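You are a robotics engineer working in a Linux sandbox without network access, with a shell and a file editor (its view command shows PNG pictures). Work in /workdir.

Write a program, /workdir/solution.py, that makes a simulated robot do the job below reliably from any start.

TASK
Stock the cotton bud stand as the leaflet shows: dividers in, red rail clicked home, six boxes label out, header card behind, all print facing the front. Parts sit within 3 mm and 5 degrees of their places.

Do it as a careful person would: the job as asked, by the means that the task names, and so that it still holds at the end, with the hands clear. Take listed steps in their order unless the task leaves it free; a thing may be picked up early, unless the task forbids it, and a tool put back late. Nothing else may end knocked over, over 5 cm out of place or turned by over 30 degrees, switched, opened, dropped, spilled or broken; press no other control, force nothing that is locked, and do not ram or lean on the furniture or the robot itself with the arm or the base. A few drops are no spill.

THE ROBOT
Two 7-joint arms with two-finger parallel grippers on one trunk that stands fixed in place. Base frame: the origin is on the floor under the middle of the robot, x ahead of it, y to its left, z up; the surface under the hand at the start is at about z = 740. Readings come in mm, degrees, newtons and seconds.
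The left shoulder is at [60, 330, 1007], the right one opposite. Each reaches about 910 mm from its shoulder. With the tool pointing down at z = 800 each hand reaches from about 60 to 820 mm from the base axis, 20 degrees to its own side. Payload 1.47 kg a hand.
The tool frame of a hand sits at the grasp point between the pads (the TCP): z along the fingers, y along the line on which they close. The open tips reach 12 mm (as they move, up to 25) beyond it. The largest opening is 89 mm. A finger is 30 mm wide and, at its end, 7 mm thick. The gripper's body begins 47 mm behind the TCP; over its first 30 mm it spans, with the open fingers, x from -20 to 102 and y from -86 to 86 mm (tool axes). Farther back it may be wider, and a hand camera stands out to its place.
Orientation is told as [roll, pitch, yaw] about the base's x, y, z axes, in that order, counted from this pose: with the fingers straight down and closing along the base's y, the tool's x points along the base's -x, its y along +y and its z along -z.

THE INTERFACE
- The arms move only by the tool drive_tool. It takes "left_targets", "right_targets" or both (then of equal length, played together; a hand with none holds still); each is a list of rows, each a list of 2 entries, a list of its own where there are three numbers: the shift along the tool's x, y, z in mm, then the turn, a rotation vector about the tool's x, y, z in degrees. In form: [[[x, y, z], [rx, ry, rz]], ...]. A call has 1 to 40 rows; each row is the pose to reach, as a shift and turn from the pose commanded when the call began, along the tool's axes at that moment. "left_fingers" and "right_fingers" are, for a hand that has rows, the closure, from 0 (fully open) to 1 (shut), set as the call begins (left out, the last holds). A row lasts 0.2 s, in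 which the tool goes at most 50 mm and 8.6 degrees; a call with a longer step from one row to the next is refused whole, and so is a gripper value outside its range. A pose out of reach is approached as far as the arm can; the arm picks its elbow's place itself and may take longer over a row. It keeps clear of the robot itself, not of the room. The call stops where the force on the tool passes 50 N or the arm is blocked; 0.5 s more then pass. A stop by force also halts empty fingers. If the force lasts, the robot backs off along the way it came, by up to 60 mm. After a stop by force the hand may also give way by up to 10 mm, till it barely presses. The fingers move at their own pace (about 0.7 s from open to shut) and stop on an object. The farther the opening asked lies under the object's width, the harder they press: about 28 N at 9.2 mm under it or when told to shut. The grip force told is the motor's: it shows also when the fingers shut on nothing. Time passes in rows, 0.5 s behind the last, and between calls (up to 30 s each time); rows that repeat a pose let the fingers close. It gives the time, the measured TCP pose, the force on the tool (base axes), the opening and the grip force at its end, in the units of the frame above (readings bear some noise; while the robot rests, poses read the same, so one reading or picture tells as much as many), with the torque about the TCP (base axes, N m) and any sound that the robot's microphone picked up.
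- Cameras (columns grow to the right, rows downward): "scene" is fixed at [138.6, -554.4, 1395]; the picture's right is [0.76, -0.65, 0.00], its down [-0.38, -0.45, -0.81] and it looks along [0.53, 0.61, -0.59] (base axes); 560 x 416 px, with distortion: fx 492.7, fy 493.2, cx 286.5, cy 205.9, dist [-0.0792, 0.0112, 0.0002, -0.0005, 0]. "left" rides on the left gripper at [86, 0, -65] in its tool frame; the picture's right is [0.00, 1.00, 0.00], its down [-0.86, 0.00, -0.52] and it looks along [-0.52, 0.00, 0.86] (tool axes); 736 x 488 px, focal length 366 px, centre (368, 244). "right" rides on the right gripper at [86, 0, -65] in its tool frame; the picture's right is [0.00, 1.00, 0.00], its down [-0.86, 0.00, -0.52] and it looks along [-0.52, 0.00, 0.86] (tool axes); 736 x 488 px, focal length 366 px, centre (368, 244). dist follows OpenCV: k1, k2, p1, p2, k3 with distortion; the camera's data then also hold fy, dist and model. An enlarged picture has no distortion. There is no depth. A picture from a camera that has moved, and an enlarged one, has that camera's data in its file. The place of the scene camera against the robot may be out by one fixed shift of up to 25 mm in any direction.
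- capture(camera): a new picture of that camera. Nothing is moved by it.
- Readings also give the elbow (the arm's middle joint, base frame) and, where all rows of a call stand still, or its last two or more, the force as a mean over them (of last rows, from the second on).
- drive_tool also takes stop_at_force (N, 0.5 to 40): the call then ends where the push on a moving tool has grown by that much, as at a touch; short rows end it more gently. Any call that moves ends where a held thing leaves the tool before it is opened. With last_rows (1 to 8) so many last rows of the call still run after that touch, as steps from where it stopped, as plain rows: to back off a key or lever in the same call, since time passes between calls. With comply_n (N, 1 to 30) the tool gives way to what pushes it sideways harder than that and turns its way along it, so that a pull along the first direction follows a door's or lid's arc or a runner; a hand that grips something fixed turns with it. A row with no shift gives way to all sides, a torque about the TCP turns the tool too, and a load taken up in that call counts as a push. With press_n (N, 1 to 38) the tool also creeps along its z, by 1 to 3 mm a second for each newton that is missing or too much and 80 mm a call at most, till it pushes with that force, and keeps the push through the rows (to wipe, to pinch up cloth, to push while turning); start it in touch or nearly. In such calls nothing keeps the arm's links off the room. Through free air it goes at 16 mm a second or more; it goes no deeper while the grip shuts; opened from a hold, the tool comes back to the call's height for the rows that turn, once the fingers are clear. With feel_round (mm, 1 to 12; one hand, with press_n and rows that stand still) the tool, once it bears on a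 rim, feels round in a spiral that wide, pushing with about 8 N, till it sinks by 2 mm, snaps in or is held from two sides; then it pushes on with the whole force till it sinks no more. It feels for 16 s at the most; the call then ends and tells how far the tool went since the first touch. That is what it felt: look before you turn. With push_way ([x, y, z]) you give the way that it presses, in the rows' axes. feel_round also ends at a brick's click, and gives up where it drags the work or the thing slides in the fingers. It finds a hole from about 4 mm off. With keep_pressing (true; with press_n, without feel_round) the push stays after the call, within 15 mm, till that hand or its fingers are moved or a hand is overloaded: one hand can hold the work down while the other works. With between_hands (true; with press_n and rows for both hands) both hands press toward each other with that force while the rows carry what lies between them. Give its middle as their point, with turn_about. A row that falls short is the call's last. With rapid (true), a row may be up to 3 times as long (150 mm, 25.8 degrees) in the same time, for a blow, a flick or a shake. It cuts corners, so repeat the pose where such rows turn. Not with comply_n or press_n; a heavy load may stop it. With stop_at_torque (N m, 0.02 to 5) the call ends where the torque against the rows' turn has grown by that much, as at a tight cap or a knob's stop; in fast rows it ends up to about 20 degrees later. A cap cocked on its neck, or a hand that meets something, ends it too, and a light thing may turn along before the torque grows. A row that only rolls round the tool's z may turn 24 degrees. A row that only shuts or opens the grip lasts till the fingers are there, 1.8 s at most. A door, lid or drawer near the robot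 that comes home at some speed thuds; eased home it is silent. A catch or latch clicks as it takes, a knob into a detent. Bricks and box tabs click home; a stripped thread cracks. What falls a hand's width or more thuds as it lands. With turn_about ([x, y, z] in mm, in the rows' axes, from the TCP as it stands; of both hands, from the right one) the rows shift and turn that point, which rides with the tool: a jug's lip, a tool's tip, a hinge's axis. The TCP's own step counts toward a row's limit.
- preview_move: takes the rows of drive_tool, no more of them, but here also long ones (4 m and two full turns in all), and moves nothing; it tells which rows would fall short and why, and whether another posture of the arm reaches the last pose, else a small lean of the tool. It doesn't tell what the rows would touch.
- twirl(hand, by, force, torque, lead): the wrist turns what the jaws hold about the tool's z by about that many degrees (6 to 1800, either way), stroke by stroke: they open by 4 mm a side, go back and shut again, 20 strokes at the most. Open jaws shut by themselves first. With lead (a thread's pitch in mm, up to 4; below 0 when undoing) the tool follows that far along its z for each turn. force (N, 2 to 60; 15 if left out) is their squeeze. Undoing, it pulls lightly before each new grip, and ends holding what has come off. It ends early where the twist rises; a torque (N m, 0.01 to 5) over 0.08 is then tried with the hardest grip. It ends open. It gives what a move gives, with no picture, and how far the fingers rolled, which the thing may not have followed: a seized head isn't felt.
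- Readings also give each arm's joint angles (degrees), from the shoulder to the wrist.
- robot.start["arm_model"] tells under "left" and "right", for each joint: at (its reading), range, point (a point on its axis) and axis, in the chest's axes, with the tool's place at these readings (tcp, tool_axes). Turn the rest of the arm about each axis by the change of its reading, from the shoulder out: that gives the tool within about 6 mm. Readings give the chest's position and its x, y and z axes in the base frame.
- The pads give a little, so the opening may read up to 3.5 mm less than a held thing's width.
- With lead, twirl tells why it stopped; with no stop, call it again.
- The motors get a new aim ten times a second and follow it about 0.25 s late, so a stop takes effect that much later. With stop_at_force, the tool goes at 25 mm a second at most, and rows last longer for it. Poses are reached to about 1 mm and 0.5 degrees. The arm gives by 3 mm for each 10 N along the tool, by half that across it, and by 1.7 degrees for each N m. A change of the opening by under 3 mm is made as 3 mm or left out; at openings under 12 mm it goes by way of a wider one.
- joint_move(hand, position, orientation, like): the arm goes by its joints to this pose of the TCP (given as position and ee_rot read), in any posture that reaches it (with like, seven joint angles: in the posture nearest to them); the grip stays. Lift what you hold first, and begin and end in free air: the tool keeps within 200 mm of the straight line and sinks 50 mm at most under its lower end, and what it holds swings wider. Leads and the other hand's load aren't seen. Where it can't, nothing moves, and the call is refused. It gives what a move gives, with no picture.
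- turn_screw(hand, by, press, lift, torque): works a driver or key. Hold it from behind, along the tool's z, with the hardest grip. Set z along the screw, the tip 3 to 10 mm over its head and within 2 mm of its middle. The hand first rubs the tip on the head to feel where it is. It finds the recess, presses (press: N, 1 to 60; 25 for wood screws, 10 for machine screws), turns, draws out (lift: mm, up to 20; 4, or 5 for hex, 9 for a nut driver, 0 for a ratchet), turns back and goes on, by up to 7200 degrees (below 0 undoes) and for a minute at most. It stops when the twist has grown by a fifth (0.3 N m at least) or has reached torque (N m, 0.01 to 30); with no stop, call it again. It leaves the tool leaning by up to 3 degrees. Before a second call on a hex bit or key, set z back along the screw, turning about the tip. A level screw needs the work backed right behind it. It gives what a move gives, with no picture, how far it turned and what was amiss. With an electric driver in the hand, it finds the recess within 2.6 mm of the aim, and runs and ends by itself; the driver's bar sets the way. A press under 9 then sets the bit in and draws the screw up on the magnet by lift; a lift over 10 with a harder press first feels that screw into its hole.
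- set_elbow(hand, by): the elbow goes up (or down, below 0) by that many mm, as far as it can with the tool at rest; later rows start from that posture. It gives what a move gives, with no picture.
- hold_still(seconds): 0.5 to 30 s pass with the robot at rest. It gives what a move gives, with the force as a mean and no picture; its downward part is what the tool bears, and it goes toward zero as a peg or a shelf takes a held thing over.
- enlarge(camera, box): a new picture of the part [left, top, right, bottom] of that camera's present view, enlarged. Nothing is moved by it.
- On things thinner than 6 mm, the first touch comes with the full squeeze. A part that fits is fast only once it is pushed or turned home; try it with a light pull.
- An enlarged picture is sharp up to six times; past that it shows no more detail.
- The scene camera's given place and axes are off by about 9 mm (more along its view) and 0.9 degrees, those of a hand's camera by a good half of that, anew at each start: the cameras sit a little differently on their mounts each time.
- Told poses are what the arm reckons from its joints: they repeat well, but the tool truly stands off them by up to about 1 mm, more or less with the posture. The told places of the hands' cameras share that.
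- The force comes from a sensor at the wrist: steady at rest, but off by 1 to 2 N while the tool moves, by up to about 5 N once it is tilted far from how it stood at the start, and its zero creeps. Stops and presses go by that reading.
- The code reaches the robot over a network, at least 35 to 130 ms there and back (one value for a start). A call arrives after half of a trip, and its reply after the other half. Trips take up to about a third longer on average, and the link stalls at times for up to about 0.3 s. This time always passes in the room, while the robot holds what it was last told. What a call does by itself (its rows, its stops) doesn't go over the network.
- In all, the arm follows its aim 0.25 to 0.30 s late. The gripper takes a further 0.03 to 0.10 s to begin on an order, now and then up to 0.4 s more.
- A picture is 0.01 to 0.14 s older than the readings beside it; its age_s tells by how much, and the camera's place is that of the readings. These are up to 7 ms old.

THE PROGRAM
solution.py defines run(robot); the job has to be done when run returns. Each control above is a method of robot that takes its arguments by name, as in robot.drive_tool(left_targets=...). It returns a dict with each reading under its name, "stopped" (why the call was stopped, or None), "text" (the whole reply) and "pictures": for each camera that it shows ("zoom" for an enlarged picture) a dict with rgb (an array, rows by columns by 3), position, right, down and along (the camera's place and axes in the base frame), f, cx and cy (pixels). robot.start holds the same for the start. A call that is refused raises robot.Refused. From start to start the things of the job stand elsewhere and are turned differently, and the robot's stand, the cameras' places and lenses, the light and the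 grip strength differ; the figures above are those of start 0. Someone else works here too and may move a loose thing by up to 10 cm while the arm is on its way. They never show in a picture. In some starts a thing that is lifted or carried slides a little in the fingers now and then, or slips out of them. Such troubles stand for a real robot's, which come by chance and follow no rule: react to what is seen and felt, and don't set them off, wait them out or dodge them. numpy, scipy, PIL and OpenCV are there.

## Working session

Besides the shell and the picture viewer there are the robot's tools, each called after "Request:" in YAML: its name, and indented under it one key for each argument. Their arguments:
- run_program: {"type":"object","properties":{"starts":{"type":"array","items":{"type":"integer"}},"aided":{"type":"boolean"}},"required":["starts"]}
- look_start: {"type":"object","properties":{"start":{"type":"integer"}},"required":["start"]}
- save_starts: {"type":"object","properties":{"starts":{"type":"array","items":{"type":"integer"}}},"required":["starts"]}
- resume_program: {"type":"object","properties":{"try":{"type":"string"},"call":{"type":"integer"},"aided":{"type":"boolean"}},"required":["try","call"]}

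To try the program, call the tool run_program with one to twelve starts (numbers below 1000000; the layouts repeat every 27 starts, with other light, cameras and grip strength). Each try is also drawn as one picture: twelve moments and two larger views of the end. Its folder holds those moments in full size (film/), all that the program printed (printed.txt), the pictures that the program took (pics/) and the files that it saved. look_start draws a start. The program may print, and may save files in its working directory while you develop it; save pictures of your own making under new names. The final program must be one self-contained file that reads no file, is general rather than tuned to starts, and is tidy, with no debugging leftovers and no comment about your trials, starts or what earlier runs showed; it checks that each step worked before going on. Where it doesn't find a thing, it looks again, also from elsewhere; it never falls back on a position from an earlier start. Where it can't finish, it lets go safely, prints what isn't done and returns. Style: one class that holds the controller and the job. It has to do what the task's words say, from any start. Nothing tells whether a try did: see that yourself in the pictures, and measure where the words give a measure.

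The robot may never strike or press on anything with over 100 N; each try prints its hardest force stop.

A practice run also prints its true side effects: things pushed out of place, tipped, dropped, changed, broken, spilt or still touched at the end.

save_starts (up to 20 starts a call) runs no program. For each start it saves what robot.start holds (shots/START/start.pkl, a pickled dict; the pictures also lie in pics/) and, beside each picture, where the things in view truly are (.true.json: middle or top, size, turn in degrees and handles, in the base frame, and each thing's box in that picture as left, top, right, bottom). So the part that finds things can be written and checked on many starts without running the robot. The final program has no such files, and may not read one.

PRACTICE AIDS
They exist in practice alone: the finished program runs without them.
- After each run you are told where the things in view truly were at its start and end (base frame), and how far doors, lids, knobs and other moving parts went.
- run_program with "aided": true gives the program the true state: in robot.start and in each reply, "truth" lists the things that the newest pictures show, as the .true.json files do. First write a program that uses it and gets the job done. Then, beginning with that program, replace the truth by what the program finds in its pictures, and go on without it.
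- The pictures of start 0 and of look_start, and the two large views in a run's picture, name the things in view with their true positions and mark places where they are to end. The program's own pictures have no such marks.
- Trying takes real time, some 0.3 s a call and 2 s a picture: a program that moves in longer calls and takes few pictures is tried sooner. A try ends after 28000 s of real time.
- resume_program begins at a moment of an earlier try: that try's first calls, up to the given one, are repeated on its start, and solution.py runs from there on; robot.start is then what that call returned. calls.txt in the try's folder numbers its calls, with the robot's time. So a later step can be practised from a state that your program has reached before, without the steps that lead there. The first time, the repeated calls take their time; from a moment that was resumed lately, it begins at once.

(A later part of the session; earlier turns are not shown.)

Request:
run_program:
  starts: [75,77,87,88,89,90,91,92,93,94,95,96]
  aided: true

```text
start 75: the program ran to its end; ended at 1127 s after 609 calls; force stops 0; side effects: none; picture: runs/044_start75/film.png
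truly, at the start (base frame, mm): cotton bud stand middle [706.0, -38.0, 780.0], turned -88.0 degrees; lane divider middle [685.0, 338.0, 798.0], turned -7.0 degrees; lane divider middle [503.0, -418.0, 798.0], turned 4.0 degrees; header card middle [691.0, 379.0, 841.0], turned -7.0 degrees; new bud box middle [494.0, 214.0, 778.0], turned -74.0 degrees; new bud box middle [608.0, 210.0, 778.0], turned 90.0 degrees; new bud box middle [683.0, 233.0, 778.0], turned -84.0 degrees; new bud box middle [438.0, -299.0, 778.0], turned 83.0 degrees; new bud box middle [619.0, -322.0, 778.0], turned -90.0 degrees; new bud box middle [722.0, -283.0, 778.0], turned 37.0 degrees; price rail middle [529.0, -37.0, 761.0], turned -107.0 degrees; rail rest middle [529.0, -37.0, 747.0], turned -107.0 degrees; divider rest middle [503.0, -418.0, 755.0], turned 4.0 degrees; card rest middle [688.0, 358.0, 755.0], turned -7.0 degrees
truly, at the end (base frame, mm): cotton bud stand middle [594.0, -103.0, 780.0], turned -54.0 degrees; lane divider middle [557.0, -58.0, 798.0], turned 36.0 degrees; lane divider middle [626.0, -150.0, 798.0], turned 36.0 degrees; header card middle [643.0, -52.0, 884.0], turned -54.0 degrees; new bud box middle [546.0, 2.0, 844.0], turned -54.0 degrees; new bud box middle [490.0, -37.0, 796.0], turned -53.0 degrees; new bud box middle [558.0, -130.0, 796.0], turned -53.0 degrees; new bud box middle [626.0, -224.0, 796.0], turned -54.0 degrees; new bud box middle [614.0, -87.0, 844.0], turned -54.0 degrees; new bud box middle [680.0, -180.0, 844.0], turned -54.0 degrees; price rail middle [537.0, -144.0, 762.0], turned -54.0 degrees; divider rest middle [503.0, -418.0, 755.0], turned 4.0 degrees
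Setback: not all boxes are to be seen.
Setback: the left hand did not get through.
Setback: the stand is not where it was.
Setback: the stand is not to be found.
Setback: the stand is not to be found.
Setback: the stand is not to be found.
Setback: the stand is not to be found.
Setback: the stand is not to be found.
Setback: the stand is not to be found.
Not done: the last look
cpu 212 calls 609

start 77: the program ran to its end; ended at 720 s after 413 calls; force stops 0; side effects: none; picture: runs/044_start77/film.png
truly, at the start (base frame, mm): cotton bud stand middle [693.0, 108.0, 780.0], turned -92.0 degrees; lane divider middle [768.0, 508.0, 798.0], turned 6.0 degrees; lane divider middle [732.0, -296.0, 798.0], turned -13.0 degrees; header card middle [764.0, 549.0, 841.0], turned 6.0 degrees; new bud box middle [534.0, 370.0, 778.0], turned -69.0 degrees; new bud box middle [624.0, 389.0, 778.0], turned 83.0 degrees; new bud box middle [707.0, 380.0, 778.0], turned -80.0 degrees; new bud box middle [544.0, -191.0, 778.0], turned 56.0 degrees; new bud box middle [658.0, -167.0, 778.0], turned 80.0 degrees; new bud box middle [760.0, -179.0, 778.0], turned -93.0 degrees; price rail middle [518.0, 91.0, 761.0], turned -84.0 degrees; rail rest middle [518.0, 91.0, 747.0], turned -84.0 degrees; almond tester middle [570.0, -435.0, 792.0], turned -10.0 degrees; wild fig tester middle [655.0, -425.0, 792.0], turned -78.0 degrees; divider rest middle [732.0, -296.0, 755.0], turned -13.0 degrees
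truly, at the end (base frame, mm): cotton bud stand middle [682.0, 106.0, 780.0], turned -88.0 degrees; lane divider middle [679.0, 163.0, 799.0], turned 2.0 degrees; lane divider middle [683.0, 49.0, 799.0], turned 2.0 degrees; header card middle [751.0, 109.0, 871.0], turned -88.0 degrees; new bud box middle [707.0, 107.0, 844.0], turned -87.0 degrees; new bud box middle [637.0, 104.0, 796.0], turned -88.0 degrees; new bud box middle [702.0, 222.0, 844.0], turned -87.0 degrees; new bud box middle [632.0, 218.0, 796.0], turned -88.0 degrees; new bud box middle [641.0, -10.0, 796.0], turned -88.0 degrees; new bud box middle [711.0, -8.0, 844.0], turned -87.0 degrees; price rail middle [612.0, 103.0, 762.0], turned -88.0 degrees; almond tester middle [570.0, -435.0, 792.0], turned -10.0 degrees
The stand is stocked.
cpu 104 calls 413

start 87: the program ran to its end; ended at 506 s after 284 calls; force stops 0; side effects: none; picture: runs/044_start87/film.png
truly, at the start (base frame, mm): cotton bud stand middle [656.0, 108.0, 780.0], turned -97.0 degrees; lane divider middle [524.0, 493.0, 798.0], turned 13.0 degrees; lane divider middle [484.0, -268.0, 798.0], turned 10.0 degrees; header card middle [514.0, 533.0, 841.0], turned 13.0 degrees; new bud box middle [438.0, 358.0, 778.0], turned -96.0 degrees; new bud box middle [521.0, 367.0, 778.0], turned 97.0 degrees; new bud box middle [832.0, 336.0, 778.0], turned -93.0 degrees; new bud box middle [461.0, -156.0, 778.0], turned -162.0 degrees; new bud box middle [615.0, -173.0, 778.0], turned -93.0 degrees; new bud box middle [713.0, -176.0, 778.0], turned 129.0 degrees; price rail middle [494.0, 82.0, 761.0], turned -83.0 degrees; rail rest middle [494.0, 82.0, 747.0], turned -83.0 degrees; divider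 rest middle [484.0, -268.0, 755.0], turned 10.0 degrees
truly, at the end (base frame, mm): cotton bud stand middle [656.0, 108.0, 780.0], turned -97.0 degrees; lane divider middle [518.0, 491.0, 811.0], turned 13.0 degrees; lane divider middle [647.0, 51.0, 799.0], turned -7.0 degrees; header card middle [595.0, 551.0, 863.0], turned 13.0 degrees; new bud box middle [438.0, 358.0, 778.0], turned -96.0 degrees; new bud box middle [521.0, 367.0, 778.0], turned 97.0 degrees; new bud box middle [832.0, 336.0, 778.0], turned -93.0 degrees; new bud box middle [461.0, -156.0, 778.0], turned -162.0 degrees; new bud box middle [615.0, -173.0, 778.0], turned -93.0 degrees; new bud box middle [713.0, -176.0, 778.0], turned 129.0 degrees; price rail middle [494.0, 82.0, 761.0], turned -83.0 degrees; almond tester middle [520.0, -435.0, 792.0], turned -10.0 degrees; divider rest middle [484.0, -268.0, 755.0], turned 10.0 degrees; wild fig tester middle [605.0, -425.0, 792.0], turned -78.0 degrees
Setback: the left divider slipped out of the fingers.
Setback: the left divider is not to be found.
Setback: the left divider is not to be found.
Setback: the left divider is not to be found.
Setback: the left divider is not to be found.
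Setback: the left divider is not to be found.
Setback: the left divider is not to be found.
Setback: the left divider is not to be found.
Not done: divider, rail, box, box, box, box, box, box, card
cpu 99 calls 284

start 88: the program ran to its end; ended at 755 s after 435 calls; force stops 0; side effects: none; picture: runs/044_start88/film.png
truly, at the start (base frame, mm): cotton bud stand middle [655.0, 116.0, 780.0], turned -88.0 degrees; lane divider middle [552.0, 482.0, 798.0], turned -12.0 degrees; lane divider middle [544.0, -294.0, 798.0], turned -15.0 degrees; header card middle [560.0, 521.0, 841.0], turned -12.0 degrees; new bud box middle [502.0, 355.0, 778.0], turned -177.0 degrees; new bud box middle [614.0, 368.0, 778.0], turned 96.0 degrees; new bud box middle [705.0, 371.0, 778.0], turned -82.0 degrees; new bud box middle [528.0, -150.0, 778.0], turned 72.0 degrees; new bud box middle [625.0, -179.0, 778.0], turned -98.0 degrees; new bud box middle [721.0, -192.0, 778.0], turned -110.0 degrees; price rail middle [475.0, 104.0, 761.0], turned -80.0 degrees; card rest middle [556.0, 501.0, 755.0], turned -12.0 degrees; rail rest middle [475.0, 104.0, 747.0], turned -80.0 degrees; divider rest middle [544.0, -294.0, 755.0], turned -15.0 degrees
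truly, at the end (base frame, mm): cotton bud stand middle [655.0, 116.0, 780.0], turned -88.0 degrees; lane divider middle [651.0, 174.0, 799.0], turned 2.0 degrees; lane divider middle [656.0, 59.0, 799.0], turned 2.0 degrees; header card middle [724.0, 119.0, 871.0], turned -88.0 degrees; new bud box middle [676.0, 232.0, 844.0], turned -88.0 degrees; new bud box middle [684.0, 3.0, 844.0], turned -88.0 degrees; new bud box middle [680.0, 118.0, 844.0], turned -88.0 degrees; new bud box middle [606.0, 229.0, 796.0], turned -88.0 degrees; new bud box middle [615.0, 1.0, 796.0], turned -88.0 degrees; new bud box middle [611.0, 116.0, 796.0], turned -88.0 degrees; price rail middle [585.0, 114.0, 762.0], turned -88.0 degrees; almond tester middle [520.0, -435.0, 792.0], turned -10.0 degrees; divider rest middle [544.0, -294.0, 755.0], turned -16.0 degrees; wild fig tester middle [605.0, -425.0, 792.0], turned -78.0 degrees
Setback: the left divider is not where it was.
The stand is stocked.
cpu 118 calls 435

start 89: the program ran to its end; ended at 739 s after 422 calls; force stops 0; side effects: none; picture: runs/044_start89/film.png
truly, at the start (base frame, mm): cotton bud stand middle [716.0, 98.0, 780.0], turned -89.0 degrees; lane divider middle [645.0, 498.0, 798.0], turned 4.0 degrees; lane divider middle [743.0, -321.0, 798.0], turned 30.0 degrees; header card middle [643.0, 538.0, 841.0], turned 4.0 degrees; new bud box middle [541.0, 351.0, 778.0], turned 114.0 degrees; new bud box middle [643.0, 353.0, 778.0], turned 80.0 degrees; new bud box middle [751.0, 372.0, 778.0], turned -87.0 degrees; new bud box middle [520.0, -152.0, 778.0], turned 160.0 degrees; new bud box middle [667.0, -183.0, 778.0], turned -101.0 degrees; new bud box middle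 [852.0, -160.0, 778.0], turned -115.0 degrees; price rail middle [546.0, 94.0, 761.0], turned -98.0 degrees; rail rest middle [546.0, 94.0, 747.0], turned -98.0 degrees; almond tester middle [570.0, -435.0, 792.0], turned -10.0 degrees; wild fig tester middle [655.0, -425.0, 792.0], turned -78.0 degrees; divider rest middle [743.0, -321.0, 755.0], turned 30.0 degrees
truly, at the end (base frame, mm): cotton bud stand middle [700.0, 94.0, 780.0], turned -83.0 degrees; lane divider middle [693.0, 151.0, 798.0], turned 6.0 degrees; lane divider middle [705.0, 37.0, 799.0], turned 7.0 degrees; header card middle [773.0, 102.0, 871.0], turned -83.0 degrees; new bud box middle [739.0, -16.0, 844.0], turned -83.0 degrees; new bud box middle [712.0, 212.0, 844.0], turned -83.0 degrees; new bud box middle [725.0, 97.0, 844.0], turned -83.0 degrees; new bud box middle [655.0, 90.0, 796.0], turned -83.0 degrees; new bud box middle [643.0, 201.0, 796.0], turned -83.0 degrees; new bud box middle [670.0, -24.0, 796.0], turned -83.0 degrees; price rail middle [631.0, 86.0, 762.0], turned -83.0 degrees; almond tester middle [570.0, -435.0, 792.0], turned -10.0 degrees
The stand is stocked.
cpu 106 calls 422

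start 90: the program ran to its end; ended at 745 s after 419 calls; force stops 0; side effects: none; picture: runs/044_start90/film.png
truly, at the start (base frame, mm): cotton bud stand middle [686.0, 44.0, 780.0], turned -88.0 degrees; lane divider middle [737.0, 434.0, 798.0], turned 3.0 degrees; lane divider middle [610.0, -355.0, 798.0], turned -12.0 degrees; header card middle [735.0, 474.0, 841.0], turned 3.0 degrees; new bud box middle [547.0, 346.0, 778.0], turned -90.0 degrees; new bud box middle [617.0, 316.0, 778.0], turned 92.0 degrees; new bud box middle [774.0, 312.0, 778.0], turned -81.0 degrees; new bud box middle [482.0, -251.0, 778.0], turned 95.0 degrees; new bud box middle [619.0, -223.0, 778.0], turned -91.0 degrees; new bud box middle [773.0, -283.0, 778.0], turned -8.0 degrees; price rail middle [476.0, 50.0, 761.0], turned -96.0 degrees; large wash carton middle [400.0, 728.0, 807.0], turned -96.0 degrees; price card middle [290.0, 730.0, 776.0], turned -180.0 degrees; rail rest middle [476.0, 50.0, 747.0], turned -96.0 degrees; price card rest middle [290.0, 730.0, 751.0], turned -180.0 degrees; small cream carton middle [500.0, 730.0, 785.0], turned -177.0 degrees
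truly, at the end (base frame, mm): cotton bud stand middle [684.0, 43.0, 780.0], turned -87.0 degrees; lane divider middle [679.0, 101.0, 799.0], turned 3.0 degrees; lane divider middle [686.0, -14.0, 799.0], turned 3.0 degrees; header card middle [753.0, 47.0, 871.0], turned -87.0 degrees; new bud box middle [702.0, 160.0, 844.0], turned -87.0 degrees; new bud box middle [640.0, 40.0, 796.0], turned -87.0 degrees; new bud box middle [709.0, 45.0, 844.0], turned -87.0 degrees; new bud box middle [632.0, 155.0, 796.0], turned -87.0 degrees; new bud box middle [715.0, -70.0, 844.0], turned -87.0 degrees; new bud box middle [646.0, -74.0, 796.0], turned -87.0 degrees; price rail middle [614.0, 39.0, 762.0], turned -87.0 degrees; almond tester middle [520.0, -485.0, 792.0], turned -10.0 degrees
The stand is stocked.
cpu 114 calls 419

start 91: the program ran to its end; ended at 747 s after 433 calls; force stops 0; side effects: none; picture: runs/044_start91/film.png
truly, at the start (base frame, mm): cotton bud stand middle [669.0, 41.0, 780.0], turned -100.0 degrees; lane divider middle [590.0, 434.0, 798.0], turned 11.0 degrees; lane divider middle [678.0, -369.0, 798.0], turned 26.0 degrees; header card middle [583.0, 474.0, 841.0], turned 11.0 degrees; new bud box middle [441.0, 340.0, 778.0], turned 24.0 degrees; new bud box middle [572.0, 310.0, 778.0], turned 64.0 degrees; new bud box middle [703.0, 302.0, 778.0], turned -93.0 degrees; new bud box middle [485.0, -210.0, 778.0], turned 70.0 degrees; new bud box middle [618.0, -235.0, 778.0], turned -108.0 degrees; new bud box middle [725.0, -226.0, 778.0], turned -95.0 degrees; price rail middle [465.0, 60.0, 761.0], turned -92.0 degrees; rail rest middle [465.0, 60.0, 747.0], turned -92.0 degrees; card rest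 middle [587.0, 454.0, 755.0], turned 11.0 degrees; divider rest middle [678.0, -369.0, 755.0], turned 26.0 degrees; almond tester middle [520.0, -485.0, 792.0], turned -10.0 degrees
truly, at the end (base frame, mm): cotton bud stand middle [653.0, 40.0, 780.0], turned -94.0 degrees; lane divider middle [656.0, 98.0, 799.0], turned -4.0 degrees; lane divider middle [647.0, -17.0, 799.0], turned -4.0 degrees; header card middle [722.0, 36.0, 871.0], turned -94.0 degrees; new bud box middle [678.0, 38.0, 844.0], turned -94.0 degrees; new bud box middle [618.0, 158.0, 796.0], turned -94.0 degrees; new bud box middle [686.0, 153.0, 844.0], turned -94.0 degrees; new bud box middle [600.0, -72.0, 796.0], turned -94.0 degrees; new bud box middle [670.0, -77.0, 844.0], turned -94.0 degrees; new bud box middle [609.0, 44.0, 796.0], turned -94.0 degrees; price rail middle [583.0, 45.0, 762.0], turned -94.0 degrees; almond tester middle [520.0, -485.0, 792.0], turned -10.0 degrees
The stand is stocked.
cpu 108 calls 433

start 92: the program ran to its end; ended at 864 s after 502 calls; force stops 0; side effects: none; picture: runs/044_start92/film.png
truly, at the start (base frame, mm): cotton bud stand middle [700.0, 94.0, 780.0], turned -89.0 degrees; lane divider middle [727.0, 478.0, 798.0], turned -3.0 degrees; lane divider middle [725.0, -326.0, 798.0], turned -16.0 degrees; header card middle [729.0, 519.0, 841.0], turned -3.0 degrees; new bud box middle [450.0, 272.0, 778.0], turned -94.0 degrees; new bud box middle [625.0, 356.0, 778.0], turned 96.0 degrees; new bud box middle [770.0, 352.0, 778.0], turned -86.0 degrees; new bud box middle [416.0, -131.0, 778.0], turned 75.0 degrees; new bud box middle [599.0, -180.0, 778.0], turned -75.0 degrees; new bud box middle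 [785.0, -187.0, 778.0], turned -21.0 degrees; price rail middle [534.0, 111.0, 761.0], turned -96.0 degrees; large wash carton middle [400.0, 778.0, 807.0], turned -96.0 degrees; price card middle [290.0, 780.0, 776.0], turned -180.0 degrees; price card rest middle [290.0, 780.0, 751.0], turned -180.0 degrees; small cream carton middle [500.0, 780.0, 785.0], turned -177.0 degrees; rail rest middle [534.0, 111.0, 747.0], turned -96.0 degrees
truly, at the end (base frame, mm): cotton bud stand middle [690.0, 92.0, 780.0], turned -86.0 degrees; lane divider middle [685.0, 149.0, 799.0], turned 4.0 degrees; lane divider middle [693.0, 35.0, 799.0], turned 4.0 degrees; header card middle [760.0, 97.0, 871.0], turned -86.0 degrees; new bud box middle [715.0, 94.0, 844.0], turned -85.0 degrees; new bud box middle [707.0, 208.0, 844.0], turned -86.0 degrees; new bud box middle [637.0, 204.0, 796.0], turned -86.0 degrees; new bud box middle [645.0, 89.0, 796.0], turned -86.0 degrees; new bud box middle [724.0, -21.0, 844.0], turned -86.0 degrees; new bud box middle [654.0, -26.0, 796.0], turned -86.0 degrees; price rail middle [620.0, 87.0, 762.0], turned -86.0 degrees; almond tester middle [520.0, -435.0, 792.0], turned -10.0 degrees; wild fig tester middle [605.0, -425.0, 792.0], turned -78.0 degrees
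Setback: the box 5 is not where it was.
Setback: the box 6 slipped out of the fingers.
The stand is stocked.
cpu 109 calls 502

start 93: the program ran to its end; ended at 760 s after 414 calls; force stops 0; side effects: none; picture: runs/044_start93/film.png
truly, at the start (base frame, mm): cotton bud stand middle [643.0, 145.0, 780.0], turned -96.0 degrees; lane divider middle [608.0, 525.0, 798.0], turned 1.0 degrees; lane divider middle [712.0, -262.0, 798.0], turned 1.0 degrees; header card middle [607.0, 565.0, 841.0], turned 1.0 degrees; new bud box middle [544.0, 424.0, 778.0], turned -81.0 degrees; new bud box middle [635.0, 432.0, 778.0], turned 90.0 degrees; new bud box middle [719.0, 420.0, 778.0], turned -80.0 degrees; new bud box middle [509.0, -119.0, 778.0], turned 76.0 degrees; new bud box middle [614.0, -157.0, 778.0], turned -89.0 degrees; new bud box middle [777.0, -116.0, 778.0], turned -84.0 degrees; price rail middle [460.0, 140.0, 761.0], turned -94.0 degrees; large wash carton middle [400.0, 828.0, 807.0], turned -96.0 degrees; price card middle [290.0, 830.0, 776.0], turned 180.0 degrees; rail rest middle [460.0, 140.0, 747.0], turned -94.0 degrees; price card rest middle [290.0, 830.0, 751.0], turned -180.0 degrees; small cream carton middle [500.0, 830.0, 785.0], turned -177.0 degrees
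truly, at the end (base frame, mm): cotton bud stand middle [643.0, 145.0, 780.0], turned -96.0 degrees; lane divider middle [648.0, 202.0, 799.0], turned -6.0 degrees; lane divider middle [636.0, 88.0, 799.0], turned -5.0 degrees; header card middle [717.0, 139.0, 871.0], turned -96.0 degrees; new bud box middle [680.0, 257.0, 844.0], turned -96.0 degrees; new bud box middle [657.0, 28.0, 844.0], turned -96.0 degrees; new bud box middle [668.0, 142.0, 844.0], turned -96.0 degrees; new bud box middle [609.0, 262.0, 796.0], turned -96.0 degrees; new bud box middle [600.0, 149.0, 796.0], turned -95.0 degrees; new bud box middle [589.0, 35.0, 796.0], turned -96.0 degrees; price rail middle [574.0, 152.0, 762.0], turned -96.0 degrees; almond tester middle [520.0, -385.0, 792.0], turned -10.0 degrees; wild fig tester middle [605.0, -375.0, 792.0], turned -78.0 degrees; almond ticket middle [480.0, -535.0, 771.0], turned -90.0 degrees
The stand is stocked.
cpu 116 calls 414

start 94: the program ran to its end; ended at 600 s after 298 calls; force stops 0; side effects: none; picture: runs/044_start94/film.png
truly, at the start (base frame, mm): cotton bud stand middle [681.0, 16.0, 780.0], turned -90.0 degrees; lane divider middle [576.0, 372.0, 798.0], turned -10.0 degrees; lane divider middle [591.0, -419.0, 798.0], turned 18.0 degrees; header card middle [583.0, 412.0, 841.0], turned -10.0 degrees; new bud box middle [410.0, 158.0, 778.0], turned -75.0 degrees; new bud box middle [601.0, 262.0, 778.0], turned 98.0 degrees; new bud box middle [754.0, 303.0, 778.0], turned -109.0 degrees; new bud box middle [438.0, -286.0, 778.0], turned 9.0 degrees; new bud box middle [608.0, -270.0, 778.0], turned -101.0 degrees; new bud box middle [763.0, -283.0, 778.0], turned -111.0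 degrees; price rail middle [516.0, -31.0, 761.0], turned -86.0 degrees; rail rest middle [516.0, -31.0, 747.0], turned -86.0 degrees; divider rest middle [591.0, -419.0, 755.0], turned 18.0 degrees; almond tester middle [520.0, -535.0, 792.0], turned -10.0 degrees
truly, at the end (base frame, mm): cotton bud stand middle [675.0, 15.0, 780.0], turned -88.0 degrees; lane divider middle [672.0, 72.0, 799.0], turned 2.0 degrees; lane divider middle [676.0, -42.0, 799.0], turned 2.0 degrees; header card middle [665.0, 396.0, 863.0], turned -10.0 degrees; new bud box middle [701.0, 15.0, 844.0], turned -87.0 degrees; new bud box middle [601.0, 262.0, 778.0], turned 98.0 degrees; new bud box middle [448.0, 96.0, 770.0], turned 37.0 degrees; new bud box middle [438.0, -286.0, 778.0], turned 9.0 degrees; new bud box middle [608.0, -270.0, 778.0], turned -101.0 degrees; new bud box middle [763.0, -283.0, 778.0], turned -111.0 degrees; price rail middle [605.0, 12.0, 762.0], turned -88.0 degrees; rail rest middle [517.0, -30.0, 747.0], turned -86.0 degrees; almond tester middle [520.0, -535.0, 792.0], turned -10.0 degrees
Setback: the box 2 slipped out of the fingers.
Setback: the left hand did not get through.
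Setback: the left hand has no free route.
Setback: there is no room to set the box 2 down.
Setback: there is no room to set the box 2 down.
Setback: there is no room to set the box 2 down.
Setback: there is no room to set the box 2 down.
Setback: there is no room to set the box 2 down.
Not done: box, box, box, box, box, card
cpu 262 calls 298

start 95: the program ran to its end; ended at 801 s after 467 calls; force stops 0; side effects: none; picture: runs/044_start95/film.png
truly, at the start (base frame, mm): cotton bud stand middle [704.0, 151.0, 780.0], turned -92.0 degrees; lane divider middle [703.0, 558.0, 798.0], turned 26.0 degrees; lane divider middle [717.0, -213.0, 798.0], turned 0.0 degrees; header card middle [685.0, 594.0, 841.0], turned 26.0 degrees; new bud box middle [519.0, 434.0, 778.0], turned -71.0 degrees; new bud box middle [629.0, 416.0, 778.0], turned 118.0 degrees; new bud box middle [715.0, 403.0, 778.0], turned -93.0 degrees; new bud box middle [580.0, -143.0, 778.0], turned 62.0 degrees; new bud box middle [668.0, -118.0, 778.0], turned -93.0 degrees; new bud box middle [830.0, -119.0, 778.0], turned -47.0 degrees; price rail middle [510.0, 142.0, 761.0], turned -82.0 degrees; price card middle [340.0, 830.0, 776.0], turned -180.0 degrees; large wash carton middle [450.0, 828.0, 807.0], turned -96.0 degrees; price card rest middle [340.0, 830.0, 751.0], turned -180.0 degrees; small cream carton middle [550.0, 830.0, 785.0], turned -177.0 degrees; rail rest middle [510.0, 142.0, 747.0], turned -82.0 degrees
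truly, at the end (base frame, mm): cotton bud stand middle [687.0, 148.0, 780.0], turned -86.0 degrees; lane divider middle [681.0, 205.0, 799.0], turned 4.0 degrees; lane divider middle [689.0, 90.0, 799.0], turned 5.0 degrees; header card middle [756.0, 153.0, 871.0], turned -86.0 degrees; new bud box middle [712.0, 149.0, 844.0], turned -86.0 degrees; new bud box middle [720.0, 35.0, 844.0], turned -85.0 degrees; new bud box middle [702.0, 265.0, 844.0], turned -86.0 degrees; new bud box middle [634.0, 258.0, 796.0], turned -87.0 degrees; new bud box middle [641.0, 144.0, 796.0], turned -86.0 degrees; new bud box middle [653.0, 29.0, 796.0], turned -86.0 degrees; price rail middle [617.0, 142.0, 762.0], turned -86.0 degrees; almond tester middle [570.0, -385.0, 792.0], turned -10.0 degrees
Setback: the box 3 is not where it was.
The stand is stocked.
cpu 112 calls 467

start 96: the program ran to its end; ended at 932 s after 516 calls; force stops 0; side effects: none; picture: runs/044_start96/film.png
truly, at the start (base frame, mm): cotton bud stand middle [739.0, -6.0, 780.0], turned -94.0 degrees; lane divider middle [674.0, 416.0, 798.0], turned -19.0 degrees; lane divider middle [696.0, -410.0, 798.0], turned -5.0 degrees; header card middle [687.0, 455.0, 841.0], turned -19.0 degrees; new bud box middle [447.0, 241.0, 778.0], turned -88.0 degrees; new bud box middle [581.0, 288.0, 778.0], turned 84.0 degrees; new bud box middle [687.0, 275.0, 778.0], turned -123.0 degrees; new bud box middle [538.0, -301.0, 778.0], turned 105.0 degrees; new bud box middle [646.0, -306.0, 778.0], turned -94.0 degrees; new bud box middle [741.0, -288.0, 778.0], turned -78.0 degrees; price rail middle [535.0, 13.0, 761.0], turned -81.0 degrees; rail rest middle [535.0, 13.0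, 747.0], turned -81.0 degrees
truly, at the end (base frame, mm): cotton bud stand middle [702.0, -13.0, 780.0], turned -81.0 degrees; lane divider middle [693.0, 44.0, 798.0], turned 9.0 degrees; lane divider middle [709.0, -70.0, 799.0], turned 9.0 degrees; header card middle [488.0, -153.0, 751.0], turned 18.0 degrees; new bud box middle [727.0, -9.0, 844.0], turned -81.0 degrees; new bud box middle [676.0, -132.0, 796.0], turned -82.0 degrees; new bud box middle [710.0, 105.0, 844.0], turned -81.0 degrees; new bud box middle [641.0, 94.0, 796.0], turned -81.0 degrees; new bud box middle [743.0, -123.0, 844.0], turned -81.0 degrees; new bud box middle [660.0, -20.0, 796.0], turned -81.0 degrees; price rail middle [633.0, -23.0, 762.0], turned -81.0 degrees
Setback: the card cannot be brought to its place as it is held.
Setback: the fingers did not close on the card.
Setback: the right hand did not get through.
Setback: the fingers did not close on the card.
Setback: the fingers did not close on the card.
Setback: the right hand did not get through.
Setback: the fingers did not close on the card.
Setback: the fingers did not close on the card.
Not done: card
cpu 173 calls 516
```

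```bash
cd /workdir && cat src/a_shapes.py
```

```text
"""Stocks the cotton bud stand: dividers, price rail, six boxes, header card.

Things are found by fitting models of their edges to the hand cameras' pictures; the stand serves
to calibrate those cameras. Grasps and paths are planned against a model of everything in view.
While one hand puts a part in, the other one watches it from the side.

Poses are 4 x 4 matrices in mm. A thing's own frame lies in the middle of its underside, with x
along its length, y toward its back and z up.
"""
import heapq
from contextlib import suppress
from functools import lru_cache
from itertools import chain, combinations, islice, product
from types import SimpleNamespace as Record

import cv2
import numpy as np
from scipy import ndimage
from scipy.spatial import ConvexHull, KDTree
from scipy.spatial.transform import Rotation

X, Y, Z = np.eye(3)
HANDS = ('left', 'right')
OTHER = {'left': 'right', 'right': 'left'}
SIDE = {'left': 1, 'right': -1}
TABLE = 740.0
TOOL_DOWN = np.diag([-1.0, 1.0, -1.0])
FULL_OPENING = 88.7
COLUMN, WRIST_REACH, UTMOST_REACH = 165.0, 641.0, 647.0

# Heights and ledges in the stand's frame.
LOW_FLOOR, HIGH_FLOOR, RIB = 18.0, 66.0, 6.0
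DIVIDER_SEAT, RAIL_SEAT, CARD_SEAT = 6.0, 6.0, 36.0
LANE = 115.0
GROOVE_Y, CARD_Y = -70.3, 71.3
REST_SLOT = 20.0
LIFT = {'divider': 32, 'rail': 20, 'box': 14, 'card': 32}
RUB = {'divider': 1.6, 'rail': 2.2, 'card': 3.0}

# How far a fit may move a camera (mm, degrees), or a thing that may lie anyhow.
FIXED, LOOSE = (1e-3, 1e-3), (1.0, 0.15)
FREE = np.full(6, 4.0)

# Ways in which the colour falls across an edge, from its inside to its outside.
GREY = np.array([1, 1, 1]) / 3
DARK = -GREY
YELLOW = np.array([0.4, 0.4, -0.8])
RED = np.array([0.8, -1.6, 0.8])
WOOD = np.array([0.9, 0.0, -0.9])
ANY = np.zeros(3)


def shift(x=0.0, y=0.0, z=0.0):
    return np.array([[1, 0, 0, x], [0, 1, 0, y], [0, 0, 1, z], [0, 0, 0, 1]], float)


def turn(axis, degrees, about=(0.0, 0.0, 0.0)):
    pose = shift()
    pose[:3, :3] = cv2.Rodrigues(np.radians(degrees) * np.asarray(axis, float))[0]
    pose[:3, 3] = about - pose[:3, :3] @ about
    return pose


def frame(x_axis, y_axis, z_axis, origin):
    return np.vstack([np.column_stack([x_axis, y_axis, z_axis, origin]), [0, 0, 0, 1]])


def inv(pose):
    return np.linalg.inv(pose)


def carry(pose, points):
    return (pose[:3, :3] @ np.transpose(points)).T + pose[:3, 3]


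def unit(vectors):
    return vectors / (np.linalg.norm(vectors, axis=-1, keepdims=True) + 1e-12)


def to_step(pose):
    """A pose as six numbers: its shift and its rotation vector in degrees."""
    return np.concatenate([pose[:3, 3], np.degrees(cv2.Rodrigues(pose[:3, :3])[0].ravel())])


def from_step(step):
    return shift(*step[:3]) @ turn(step[3:], 1.0)


def roll_pitch_yaw(tool):
    turned = tool[:3, :3] @ TOOL_DOWN
    yaw = np.degrees(np.arctan2(turned[1, 0], turned[0, 0]))
    rest = turn(Z, -yaw)[:3, :3] @ turned
    return np.r_[np.degrees(np.arctan2([-rest[1, 2], -rest[2, 0]], [rest[1, 1], rest[0, 0]])), yaw]


def gap(a, b):
    """How far two poses lie apart, in mm and in degrees."""
    step = to_step(inv(a) @ b)
    return np.linalg.norm(step[:3]), np.linalg.norm(step[3:])


def between(a, b, mm, degrees):
    """Poses on the straight way from a to b, the last one being b."""
    step = to_step(inv(a) @ b)
    count = int(max(np.linalg.norm(step[:3]) / mm, np.linalg.norm(step[3:]) / degrees)) + 1
    return [a @ from_step(step * k / count) for k in range(1, count + 1)]


def levelled(pose):
    """The nearest pose that stands upright on the table."""
    return shift(*pose[:2, 3], TABLE) @ turn(Z, np.degrees(np.arctan2(pose[1, 0], pose[0, 0])))


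def upright(pose):
    """The pose of a plate that no longer leans to either face."""
    return pose @ turn(X, -np.degrees(np.arctan2(pose[2, 1], pose[2, 2])))


def grounded(pose, model):
    """The pose raised or lowered till a shape just touches the table."""
    return shift(z=TABLE - carry(pose, model.corners)[:, 2].min()) @ pose


def moved(thing, move=np.eye(4), **changes):
    """A copy of a thing, or of any record with a pose."""
    return Record(**{**vars(thing), 'pose': move @ thing.pose, **changes})


def centre(thing):
    return carry(thing.pose, thing.model.middle)


def block(xs, ys, zs):
    return np.array(list(product(xs, ys, zs)), float)


def grid(span, step):
    steps = np.arange(-round(span / step), round(span / step) + 1) * step
    return np.array(list(product(steps, steps)), float)


def bulk(bodies, spacing):
    """Convex bodies, given by their corners, as eight planes each and as points along their edges."""
    solids, rims = [], []
    for corners in bodies:
        planes = ConvexHull(corners).equations
        planes = planes[np.unique(planes.round(3) + 0.0, axis=0, return_index=True)[1]]
        solids.append(np.resize(planes, (8, 4)))
        on = np.abs(corners @ planes[:, :3].T + planes[:, 3]) < 1e-3
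        for (a, on_a), (b, on_b) in combinations(zip(corners, on), 2):
            if (on_a & on_b).sum() > 1:
                rims.append(np.linspace(a, b, int(np.linalg.norm(b - a) / spacing) + 2))
    return Record(solids=np.array(solids), rims=np.unique(np.vstack(rims).round(2), axis=0))


def joined(placed):
    """One bulk of several, each given with its pose."""
    return Record(solids=np.vstack([each.solids @ inv(pose) for each, pose in placed]),
                  rims=np.vstack([carry(pose, each.rims) for each, pose in placed]))


def solids_of(things):
    return np.vstack([np.zeros((0, 8, 4))] + [thing.model.solids @ inv(thing.pose) for thing in things])


def distance(points, solids):
    """How far each point at least lies from the nearest solid; below zero inside it."""
    planes = solids.transpose(1, 0, 2).reshape(-1, 4).astype(np.float32)
    heights = planes[:, :3] @ points.reshape(-1, 3).T.astype(np.float32) + planes[:, 3:]
    return heights.reshape(8, len(solids), *points.shape[:-1]).max(0).min(0, initial=np.inf)


def clearance(mover, poses, around, enough=10.0):
    """How near a bulk comes to another one in these poses, where that is less than enough."""
    placed = np.vstack([carry(pose, mover.rims) for pose in poses])
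    low, high = placed.min(0) - enough, placed.max(0) + enough
    normals = around.solids[..., :3]
    apart = (normals @ (low + high) - np.abs(normals) @ (high - low)) / 2 + around.solids[..., 3]
    solids = around.solids[(apart < 0).all(1)]
    rims = around.rims[((around.rims > low) & (around.rims < high)).all(1)]
    least = min(distance(placed, solids).min(), enough)
    if len(rims) and least > 0:
        least = min(least, distance(np.vstack([carry(inv(pose), rims) for pose in poses]), mover.solids).min())
    return least


def hidden(points, eye, solids):
    """Which points a solid hides from the eye."""
    planes = solids.transpose(1, 0, 2).reshape(-1, 4)
    start = (planes[:, :3] @ points.T + planes[:, 3:] + 0.3).astype(np.float32)
    rate = (planes[:, :3] @ eye + planes[:, 3] + 0.3).astype(np.float32)[:, None] - start
    crossing = -start / np.where(np.abs(rate) < 1e-6, 1e-6, rate)
    enters = np.where(rate < 0, crossing, 0).reshape(8, len(solids), len(points)).max(0)
    leaves = np.where(rate < 0, 1, crossing).reshape(8, len(solids), len(points)).min(0)
    return (np.maximum(enters, 0) < np.minimum(leaves, 1)).any(0)


def edge(a, b, outward, colour=GREY, sides=(ANY, ANY), ridge=False):
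    """A line on a thing: a step in colour, or a ridge; sides are the normals of the faces that meet in it."""
    return Record(a=np.array(a, float), b=np.array(b, float), outward=outward, colour=colour,
                  sides=sides, ridge=ridge)


def imprint(points, beside, normal, colour):
    """Print on a face: at its points there is more of a colour than at those moved beside them."""
    return Record(points=np.vstack([points, points + beside]), normal=normal, colour=colour)


def shape(bodies, edges, spacing, prints=(), **more):
    """A kind of thing: its convex bodies, its print, and points along the edges that a picture shows."""
    owners, points = [], []
    for line in edges:
        count = max(1, round(np.linalg.norm(line.b - line.a) / spacing))
        owners += [line] * count
        points += [line.a + (line.b - line.a) * (k + 0.5) / count for k in range(count)]
    columns = {name: np.array([getattr(line, name) for line in owners])
               for name in ('outward', 'colour', 'sides', 'ridge')}
    lines = np.array([(e.a, e.b) for e in edges if np.linalg.norm(e.b - e.a) > 27])
    return Record(corners=bodies[0], middle=bodies[0].mean(0), points=np.array(points), lines=lines,
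                  along=unit(np.array([e.b - e.a for e in owners])), prints=prints,
                  **vars(bulk(bodies, 6)), **columns, **more)


def plate(outline, thickness, colour, spacing, **more):
    """A shape that has this outline in x and z, given counterclockwise, all through its y."""
    ring = np.array([[x, 0, z] for x, z in outline], float)
    normals = unit(np.cross(Y, np.roll(ring, -1, 0) - ring))
    half, edges = Y * thickness / 2, []
    for a, b, normal, before in zip(ring, np.roll(ring, -1, 0), normals, np.roll(normals, 1, 0)):
        edges.append(edge(a - half, a + half, normal + before, colour, (normal, before)))
        for s in (1, -1):
            edges.append(edge(a + s * half, b + s * half, normal + s * Y, colour, (normal, s * Y)))
    return shape([np.vstack([ring - half, ring + half])], edges, spacing, thickness=thickness, **more)


def slab(length, thickness, height, colour, spacing, **more):
    outline = [(-length / 2, 0), (length / 2, 0), (length / 2, height), (-length / 2, height)]
    return plate(outline, thickness, colour, spacing, **more)


def stand_shape():
    low, high = LOW_FLOOR, HIGH_FLOOR
    bodies = [block((-174.5, 174.5), (-80.5, 80.5), (0, low)),
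              block((-174.5, 174.5), (-1.4, 80.5), (0, high))]
    edges = [edge((-169, -73.9, low), (169, -73.9, low), Y),
             edge((-169, -80.5, low), (169, -80.5, low), -Y),
             edge((-99, 69.1, high), (99, 69.1, high), Y),
             edge((-99, 73.55, high), (99, 73.55, high), -Y),
             edge((-169, 80.5, high), (169, 80.5, high), Y)]
    for s in (1, -1):
        for x, outward in ((55.0 * s, s * X), (60.05 * s, -s * X)):
            edges += [edge((x, -65, low), (x, -22, low), outward),
                      edge((x, -1.4, low + 3), (x, -1.4, high - 3), outward),
                      edge((x, 3, high), (x, 47, high), outward),
                      edge((x, 53, high), (x, 61, high), outward)]
        edges += [edge((56.5 * s, 62.3, high), (58.5 * s, 62.3, high), -Y),
                  edge((100.5 * s, 70.5, high), (100.5 * s, 72.2, high), -s * X)]
        for front, back, top in ((-80.5, -1.4, low + 14), (-1.4, 80.5, high + 14)):
            bodies.append(block((170.7 * s, 174.5 * s), (front, back), (0, top)))
            for x, outward in ((174.5 * s, s * X), (170.7 * s, -s * X)):
                edges.append(edge((x, front + 1, top), (x, back - 2, top), outward))
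    for lane in (-LANE, 0, LANE):
        edges.append(edge((lane - 53, -66.65, low), (lane + 53, -66.65, low), -Y))
        for y, top in ((-18.75, low + RIB), (-0.15, high + RIB), (49.9, high + RIB)):
            for s in (1, -1):
                edges.append(edge((lane - 45, y + 1.3 * s, top), (lane + 45, y + 1.3 * s, top), s * Y))
    for y, top in ((-18.75, low + RIB), (-0.15, high + RIB), (49.9, high + RIB)):
        bodies.append(block((-170, 170), (y - 1.2, y + 1.2), (0, top)))
    return shape(bodies, edges, 6)


def box_shape():
    """A box is clear; it is known by its lid's rim, sticker and tabs, and by its labels."""
    top, edges = 76.0, []
    for s in (1, -1):
        edges += [edge((-50, 21 * s, top), (50, 21 * s, top), s * Y, ridge=True),
                  edge((-50, 21.3 * s, 0.3), (50, 21.3 * s, 0.3), s * Y - Z, ANY),
                  edge((-36 - 14 * s, 21.5 * s, 63.5), (50, 21.5 * s, 63.5), Z),
                  edge((-36 - 14 * s, 21.5 * s, 15), (50, 21.5 * s, 15), -Z),
                  edge((45 * s, -6, top), (45 * s, 6, top), -s * X),
                  edge((53.5 * s, -6, 66.5), (53.5 * s, 6, 66.5), Z, DARK, ridge=True),
                  edge((53.5 * s, -6, 57.5), (53.5 * s, 6, 57.5), -Z),
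                  edge((53.5 * s, -19, 0), (53.5 * s, 19, 0), s * X - Z, ANY)]
        for t in (1, -1):
            edges += [edge((53 * s, 9 * t, top), (53 * s, 19 * t, top), s * X, ridge=True),
                      edge((46 * s, 7 * t, top), (51 * s, 7 * t, top), t * Y),
                      edge((53.3 * s, 21.3 * t, 20), (53.3 * s, 21.3 * t, 62), s * X + t * Y, ANY, (s * X, t * Y))]
    for y, left, right, low, high in ((-21.5, -52, -24, 15, 63.5), (21.5, -43.6, -12.3, 29.4, 46.3)):
        edges += [edge((left + 2, y, z), (right - 2, y, z), way * Z, DARK) for z, way in ((low, -1), (high, 1))]
        edges += [edge((x, y, low + 2), (x, y, high - 2), way * X, DARK) for x, way in ((left, -1), (right, 1))]
    angles = np.linspace(0, 2 * np.pi, 41)
    oval = np.column_stack([20 + 20.05 * np.cos(angles), 13.05 * np.sin(angles), 0 * angles + top])
    edges += [edge(a, b, unit(np.cross(b - a, Z)), YELLOW) for a, b in zip(oval, oval[1:])]
    prints = [imprint(block(np.arange(8, 33, 3), np.arange(-8, 9, 4), [top]), -40 * X, Z, YELLOW),
              imprint(block(np.arange(-48, -27, 3), [-21.5], np.arange(19, 61, 4)), 76 * X, -Y, DARK),
              imprint(block(np.arange(-41, -14, 2), [21.5], np.arange(32, 45, 4)), 56 * X, Y, DARK)]
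    return shape([block((-53.5, 53.5), (-21.5, 21.5), (0, top))], edges, 3.5, prints, thickness=43.0)


def leaflet_shape():
    corners = np.array([(-210, -96.5, 0), (210, -96.5, 0), (210, 38, 265), (-210, 38, 265)], float)
    edges = [edge(a, b, unit(a + b - 2 * corners.mean(0)))
             for a, b in zip(corners, np.roll(corners, -1, 0))]
    return shape([np.vstack([corners, corners[:2] * (1, -1, 1)])], edges, 12)


SHAPES = {
    'stand': stand_shape(),
    'box': box_shape(),
    'leaflet': leaflet_shape(),
    'divider': plate([(-63.5, 0), (63.5, 0), (63.5, 105), (10, 105), (-63.5, 50)], 4, ANY, 4),
    'rail': slab(338, 6, 32, RED, 6, prints=[
        imprint(block(x + np.arange(-32, 33, 4), [-3], (20, 23, 26)), -15 * Z, -Y, GREY) for x in (-112, 0, 112)]),
    'card': slab(200, 4, 190, DARK, 7, prints=[
        imprint(block(np.arange(-70, 71, 2), [-2], (157, 160, 163)), -130 * Z, -Y, GREY)]),
    'divider rest': slab(150, 50, 30, WOOD, 6),
    'rail rest': slab(360, 40, 14, WOOD, 10),
    'card rest': slab(220, 75, 30, WOOD, 8),
}
BODY_CORNERS = np.vstack([block((-22, 22), (-52, 52), [-47]), [(110, 0, -58)]])
FOREARM = bulk([block((-55, 405), (-55, 55), (-55, 55))], 25)


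def stocked(parts):
    """The shape of the stand with parts in it, each given by its shape and its pose in the stand."""
    placed = [(SHAPES['stand'], np.eye(4))] + parts
    whole = {**vars(SHAPES['stand']), **vars(joined(placed))}
    whole['points'] = np.vstack([carry(pose, each.points) for each, pose in placed])
    for name in ('outward', 'along', 'sides'):
        whole[name] = np.concatenate([getattr(each, name) @ pose[:3, :3].T for each, pose in placed])
    for name in ('colour', 'ridge'):
        whole[name] = np.concatenate([getattr(each, name) for each, _ in placed])
    return Record(**whole)


def fingertip(opening):
    """How far the tips reach beyond the TCP."""
    return np.sqrt(55.0 ** 2 - (opening / 2 - 8.5) ** 2) - 30


@lru_cache(None)
def gripper(opening, stub=0):
    """The hand's bulk in the tool frame, fingers first, without the last stub mm of their tips."""
    pad, tip = opening / 2, fingertip(opening)
    swing = np.arcsin((pad - 8.5) / 55) + np.radians(26.5)
    knuckle = 35 + 56 * np.sin(swing), 56 * np.cos(swing) - 91
    fingers = []
    for half, profile in (
            (15, [(pad, tip - stub), (pad + 7, tip - stub), (pad + 7, tip - 8), (pad, tip - 8)]),
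            (15, [(pad, tip - 8), (pad + 14, tip - 8), (pad + 14, tip - 42), (pad, tip - 42)]),
            (15, [(pad, tip - 42), (pad + 14, tip - 42), (pad + 33, tip - 57), (pad + 33, tip - 66),
                  (pad, tip - 66)]),
            (7, [(pad + 33, tip - 57), knuckle, (50, -95), (pad, tip - 66)])):
        for s in (1, -1):
            fingers.append(np.array([(x, y * s, z) for x in (-half, half) for y, z in profile]))
    body = [np.vstack([block((-22, 22), (-52, 52), [-47]), block((-38, 38), (-52, 52), (-95, -160))]),
            np.vstack([block((70, 110), (-15, 15), (-58, -102)), block([35], (-15, 15), (-112, -138))]),
            block((-58, -35), (-25, 25), (-82, -122)),
            block((-42, 42), (-42, 42), (-160, -280))]
    return bulk(fingers + body, 16)


@lru_cache(None)
def grasps(kind, anyhow=False):
    """Ways to pinch a part: the tool's pose in the part's frame, the width held, and a cost.

    The fingers take the faces and come from above. Anyhow, they come from all sides, and they may
    also take the upper and the lower edge; the divider's edges only near its low end.
    """
    model, found = SHAPES[kind], []
    middle, size = model.rims.mean(0) * (1, 0, 1), np.ptp(model.corners, axis=0).max()
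    rims = bulk([model.corners], 1).rims
    pad = block(np.arange(-13.5, 14, 3), [0], np.arange(-37, 0, 2))
    tilts = np.array([8, 15, 22, 30, 40, 50, 60, 65, 70, 75, 80, 90])
    tilts = np.arange(0, 360, 15) if anyhow else np.r_[0, tilts, -tilts]
    edgewise = turn(Y, -18.4 * (kind == 'divider')) @ turn(X, 90)
    for closing, tilt, across in product([np.eye(4), edgewise][:1 + anyhow], tilts, range(-12, 13, 1 + anyhow)):
        axes = closing @ turn(Y, tilt) @ frame(*TOOL_DOWN, 0 * X)
        ray = middle + across * size / 24 * axes[:3, 0] + np.outer(np.arange(-220, 220, 0.25), axes[:3, 2])
        inside = ray[distance(ray, model.solids) <= 0]
        depths = (10, 12, 15, 18, 26, 34, 42) + (model.thickness - 0.5,) * (closing is edgewise)
        for entry, depth in product(inside[:1], depths):
            tips = shift(*entry) @ axes @ shift(z=depth)
            touched = pad[distance(carry(tips, pad), model.solids) <= 0]
            own = carry(inv(tips), rims)
            held = own[(np.abs(own[:, 0]) < 15) & (own[:, 2] < 0), 1]
            if len(touched) < (20 if closing is edgewise else 28) or not len(held) or np.ptp(held) > 80:
                continue
            width = round(np.ptp(held))
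            lever = np.linalg.norm((carry(tips, touched.mean(0)) - middle) * (1, anyhow, anyhow))
            cost = lever / np.sqrt(touched.var(0).sum()) / 4 + 45 / len(touched) + 20 / depth
            for spin in (0, 180):
                tool = tips @ shift(0, (held.max() + held.min()) / 2, -fingertip(width)) @ turn(Z, spin)
                found.append(Record(tool=tool, depth=depth, width=width, cost=cost))
    return found
```

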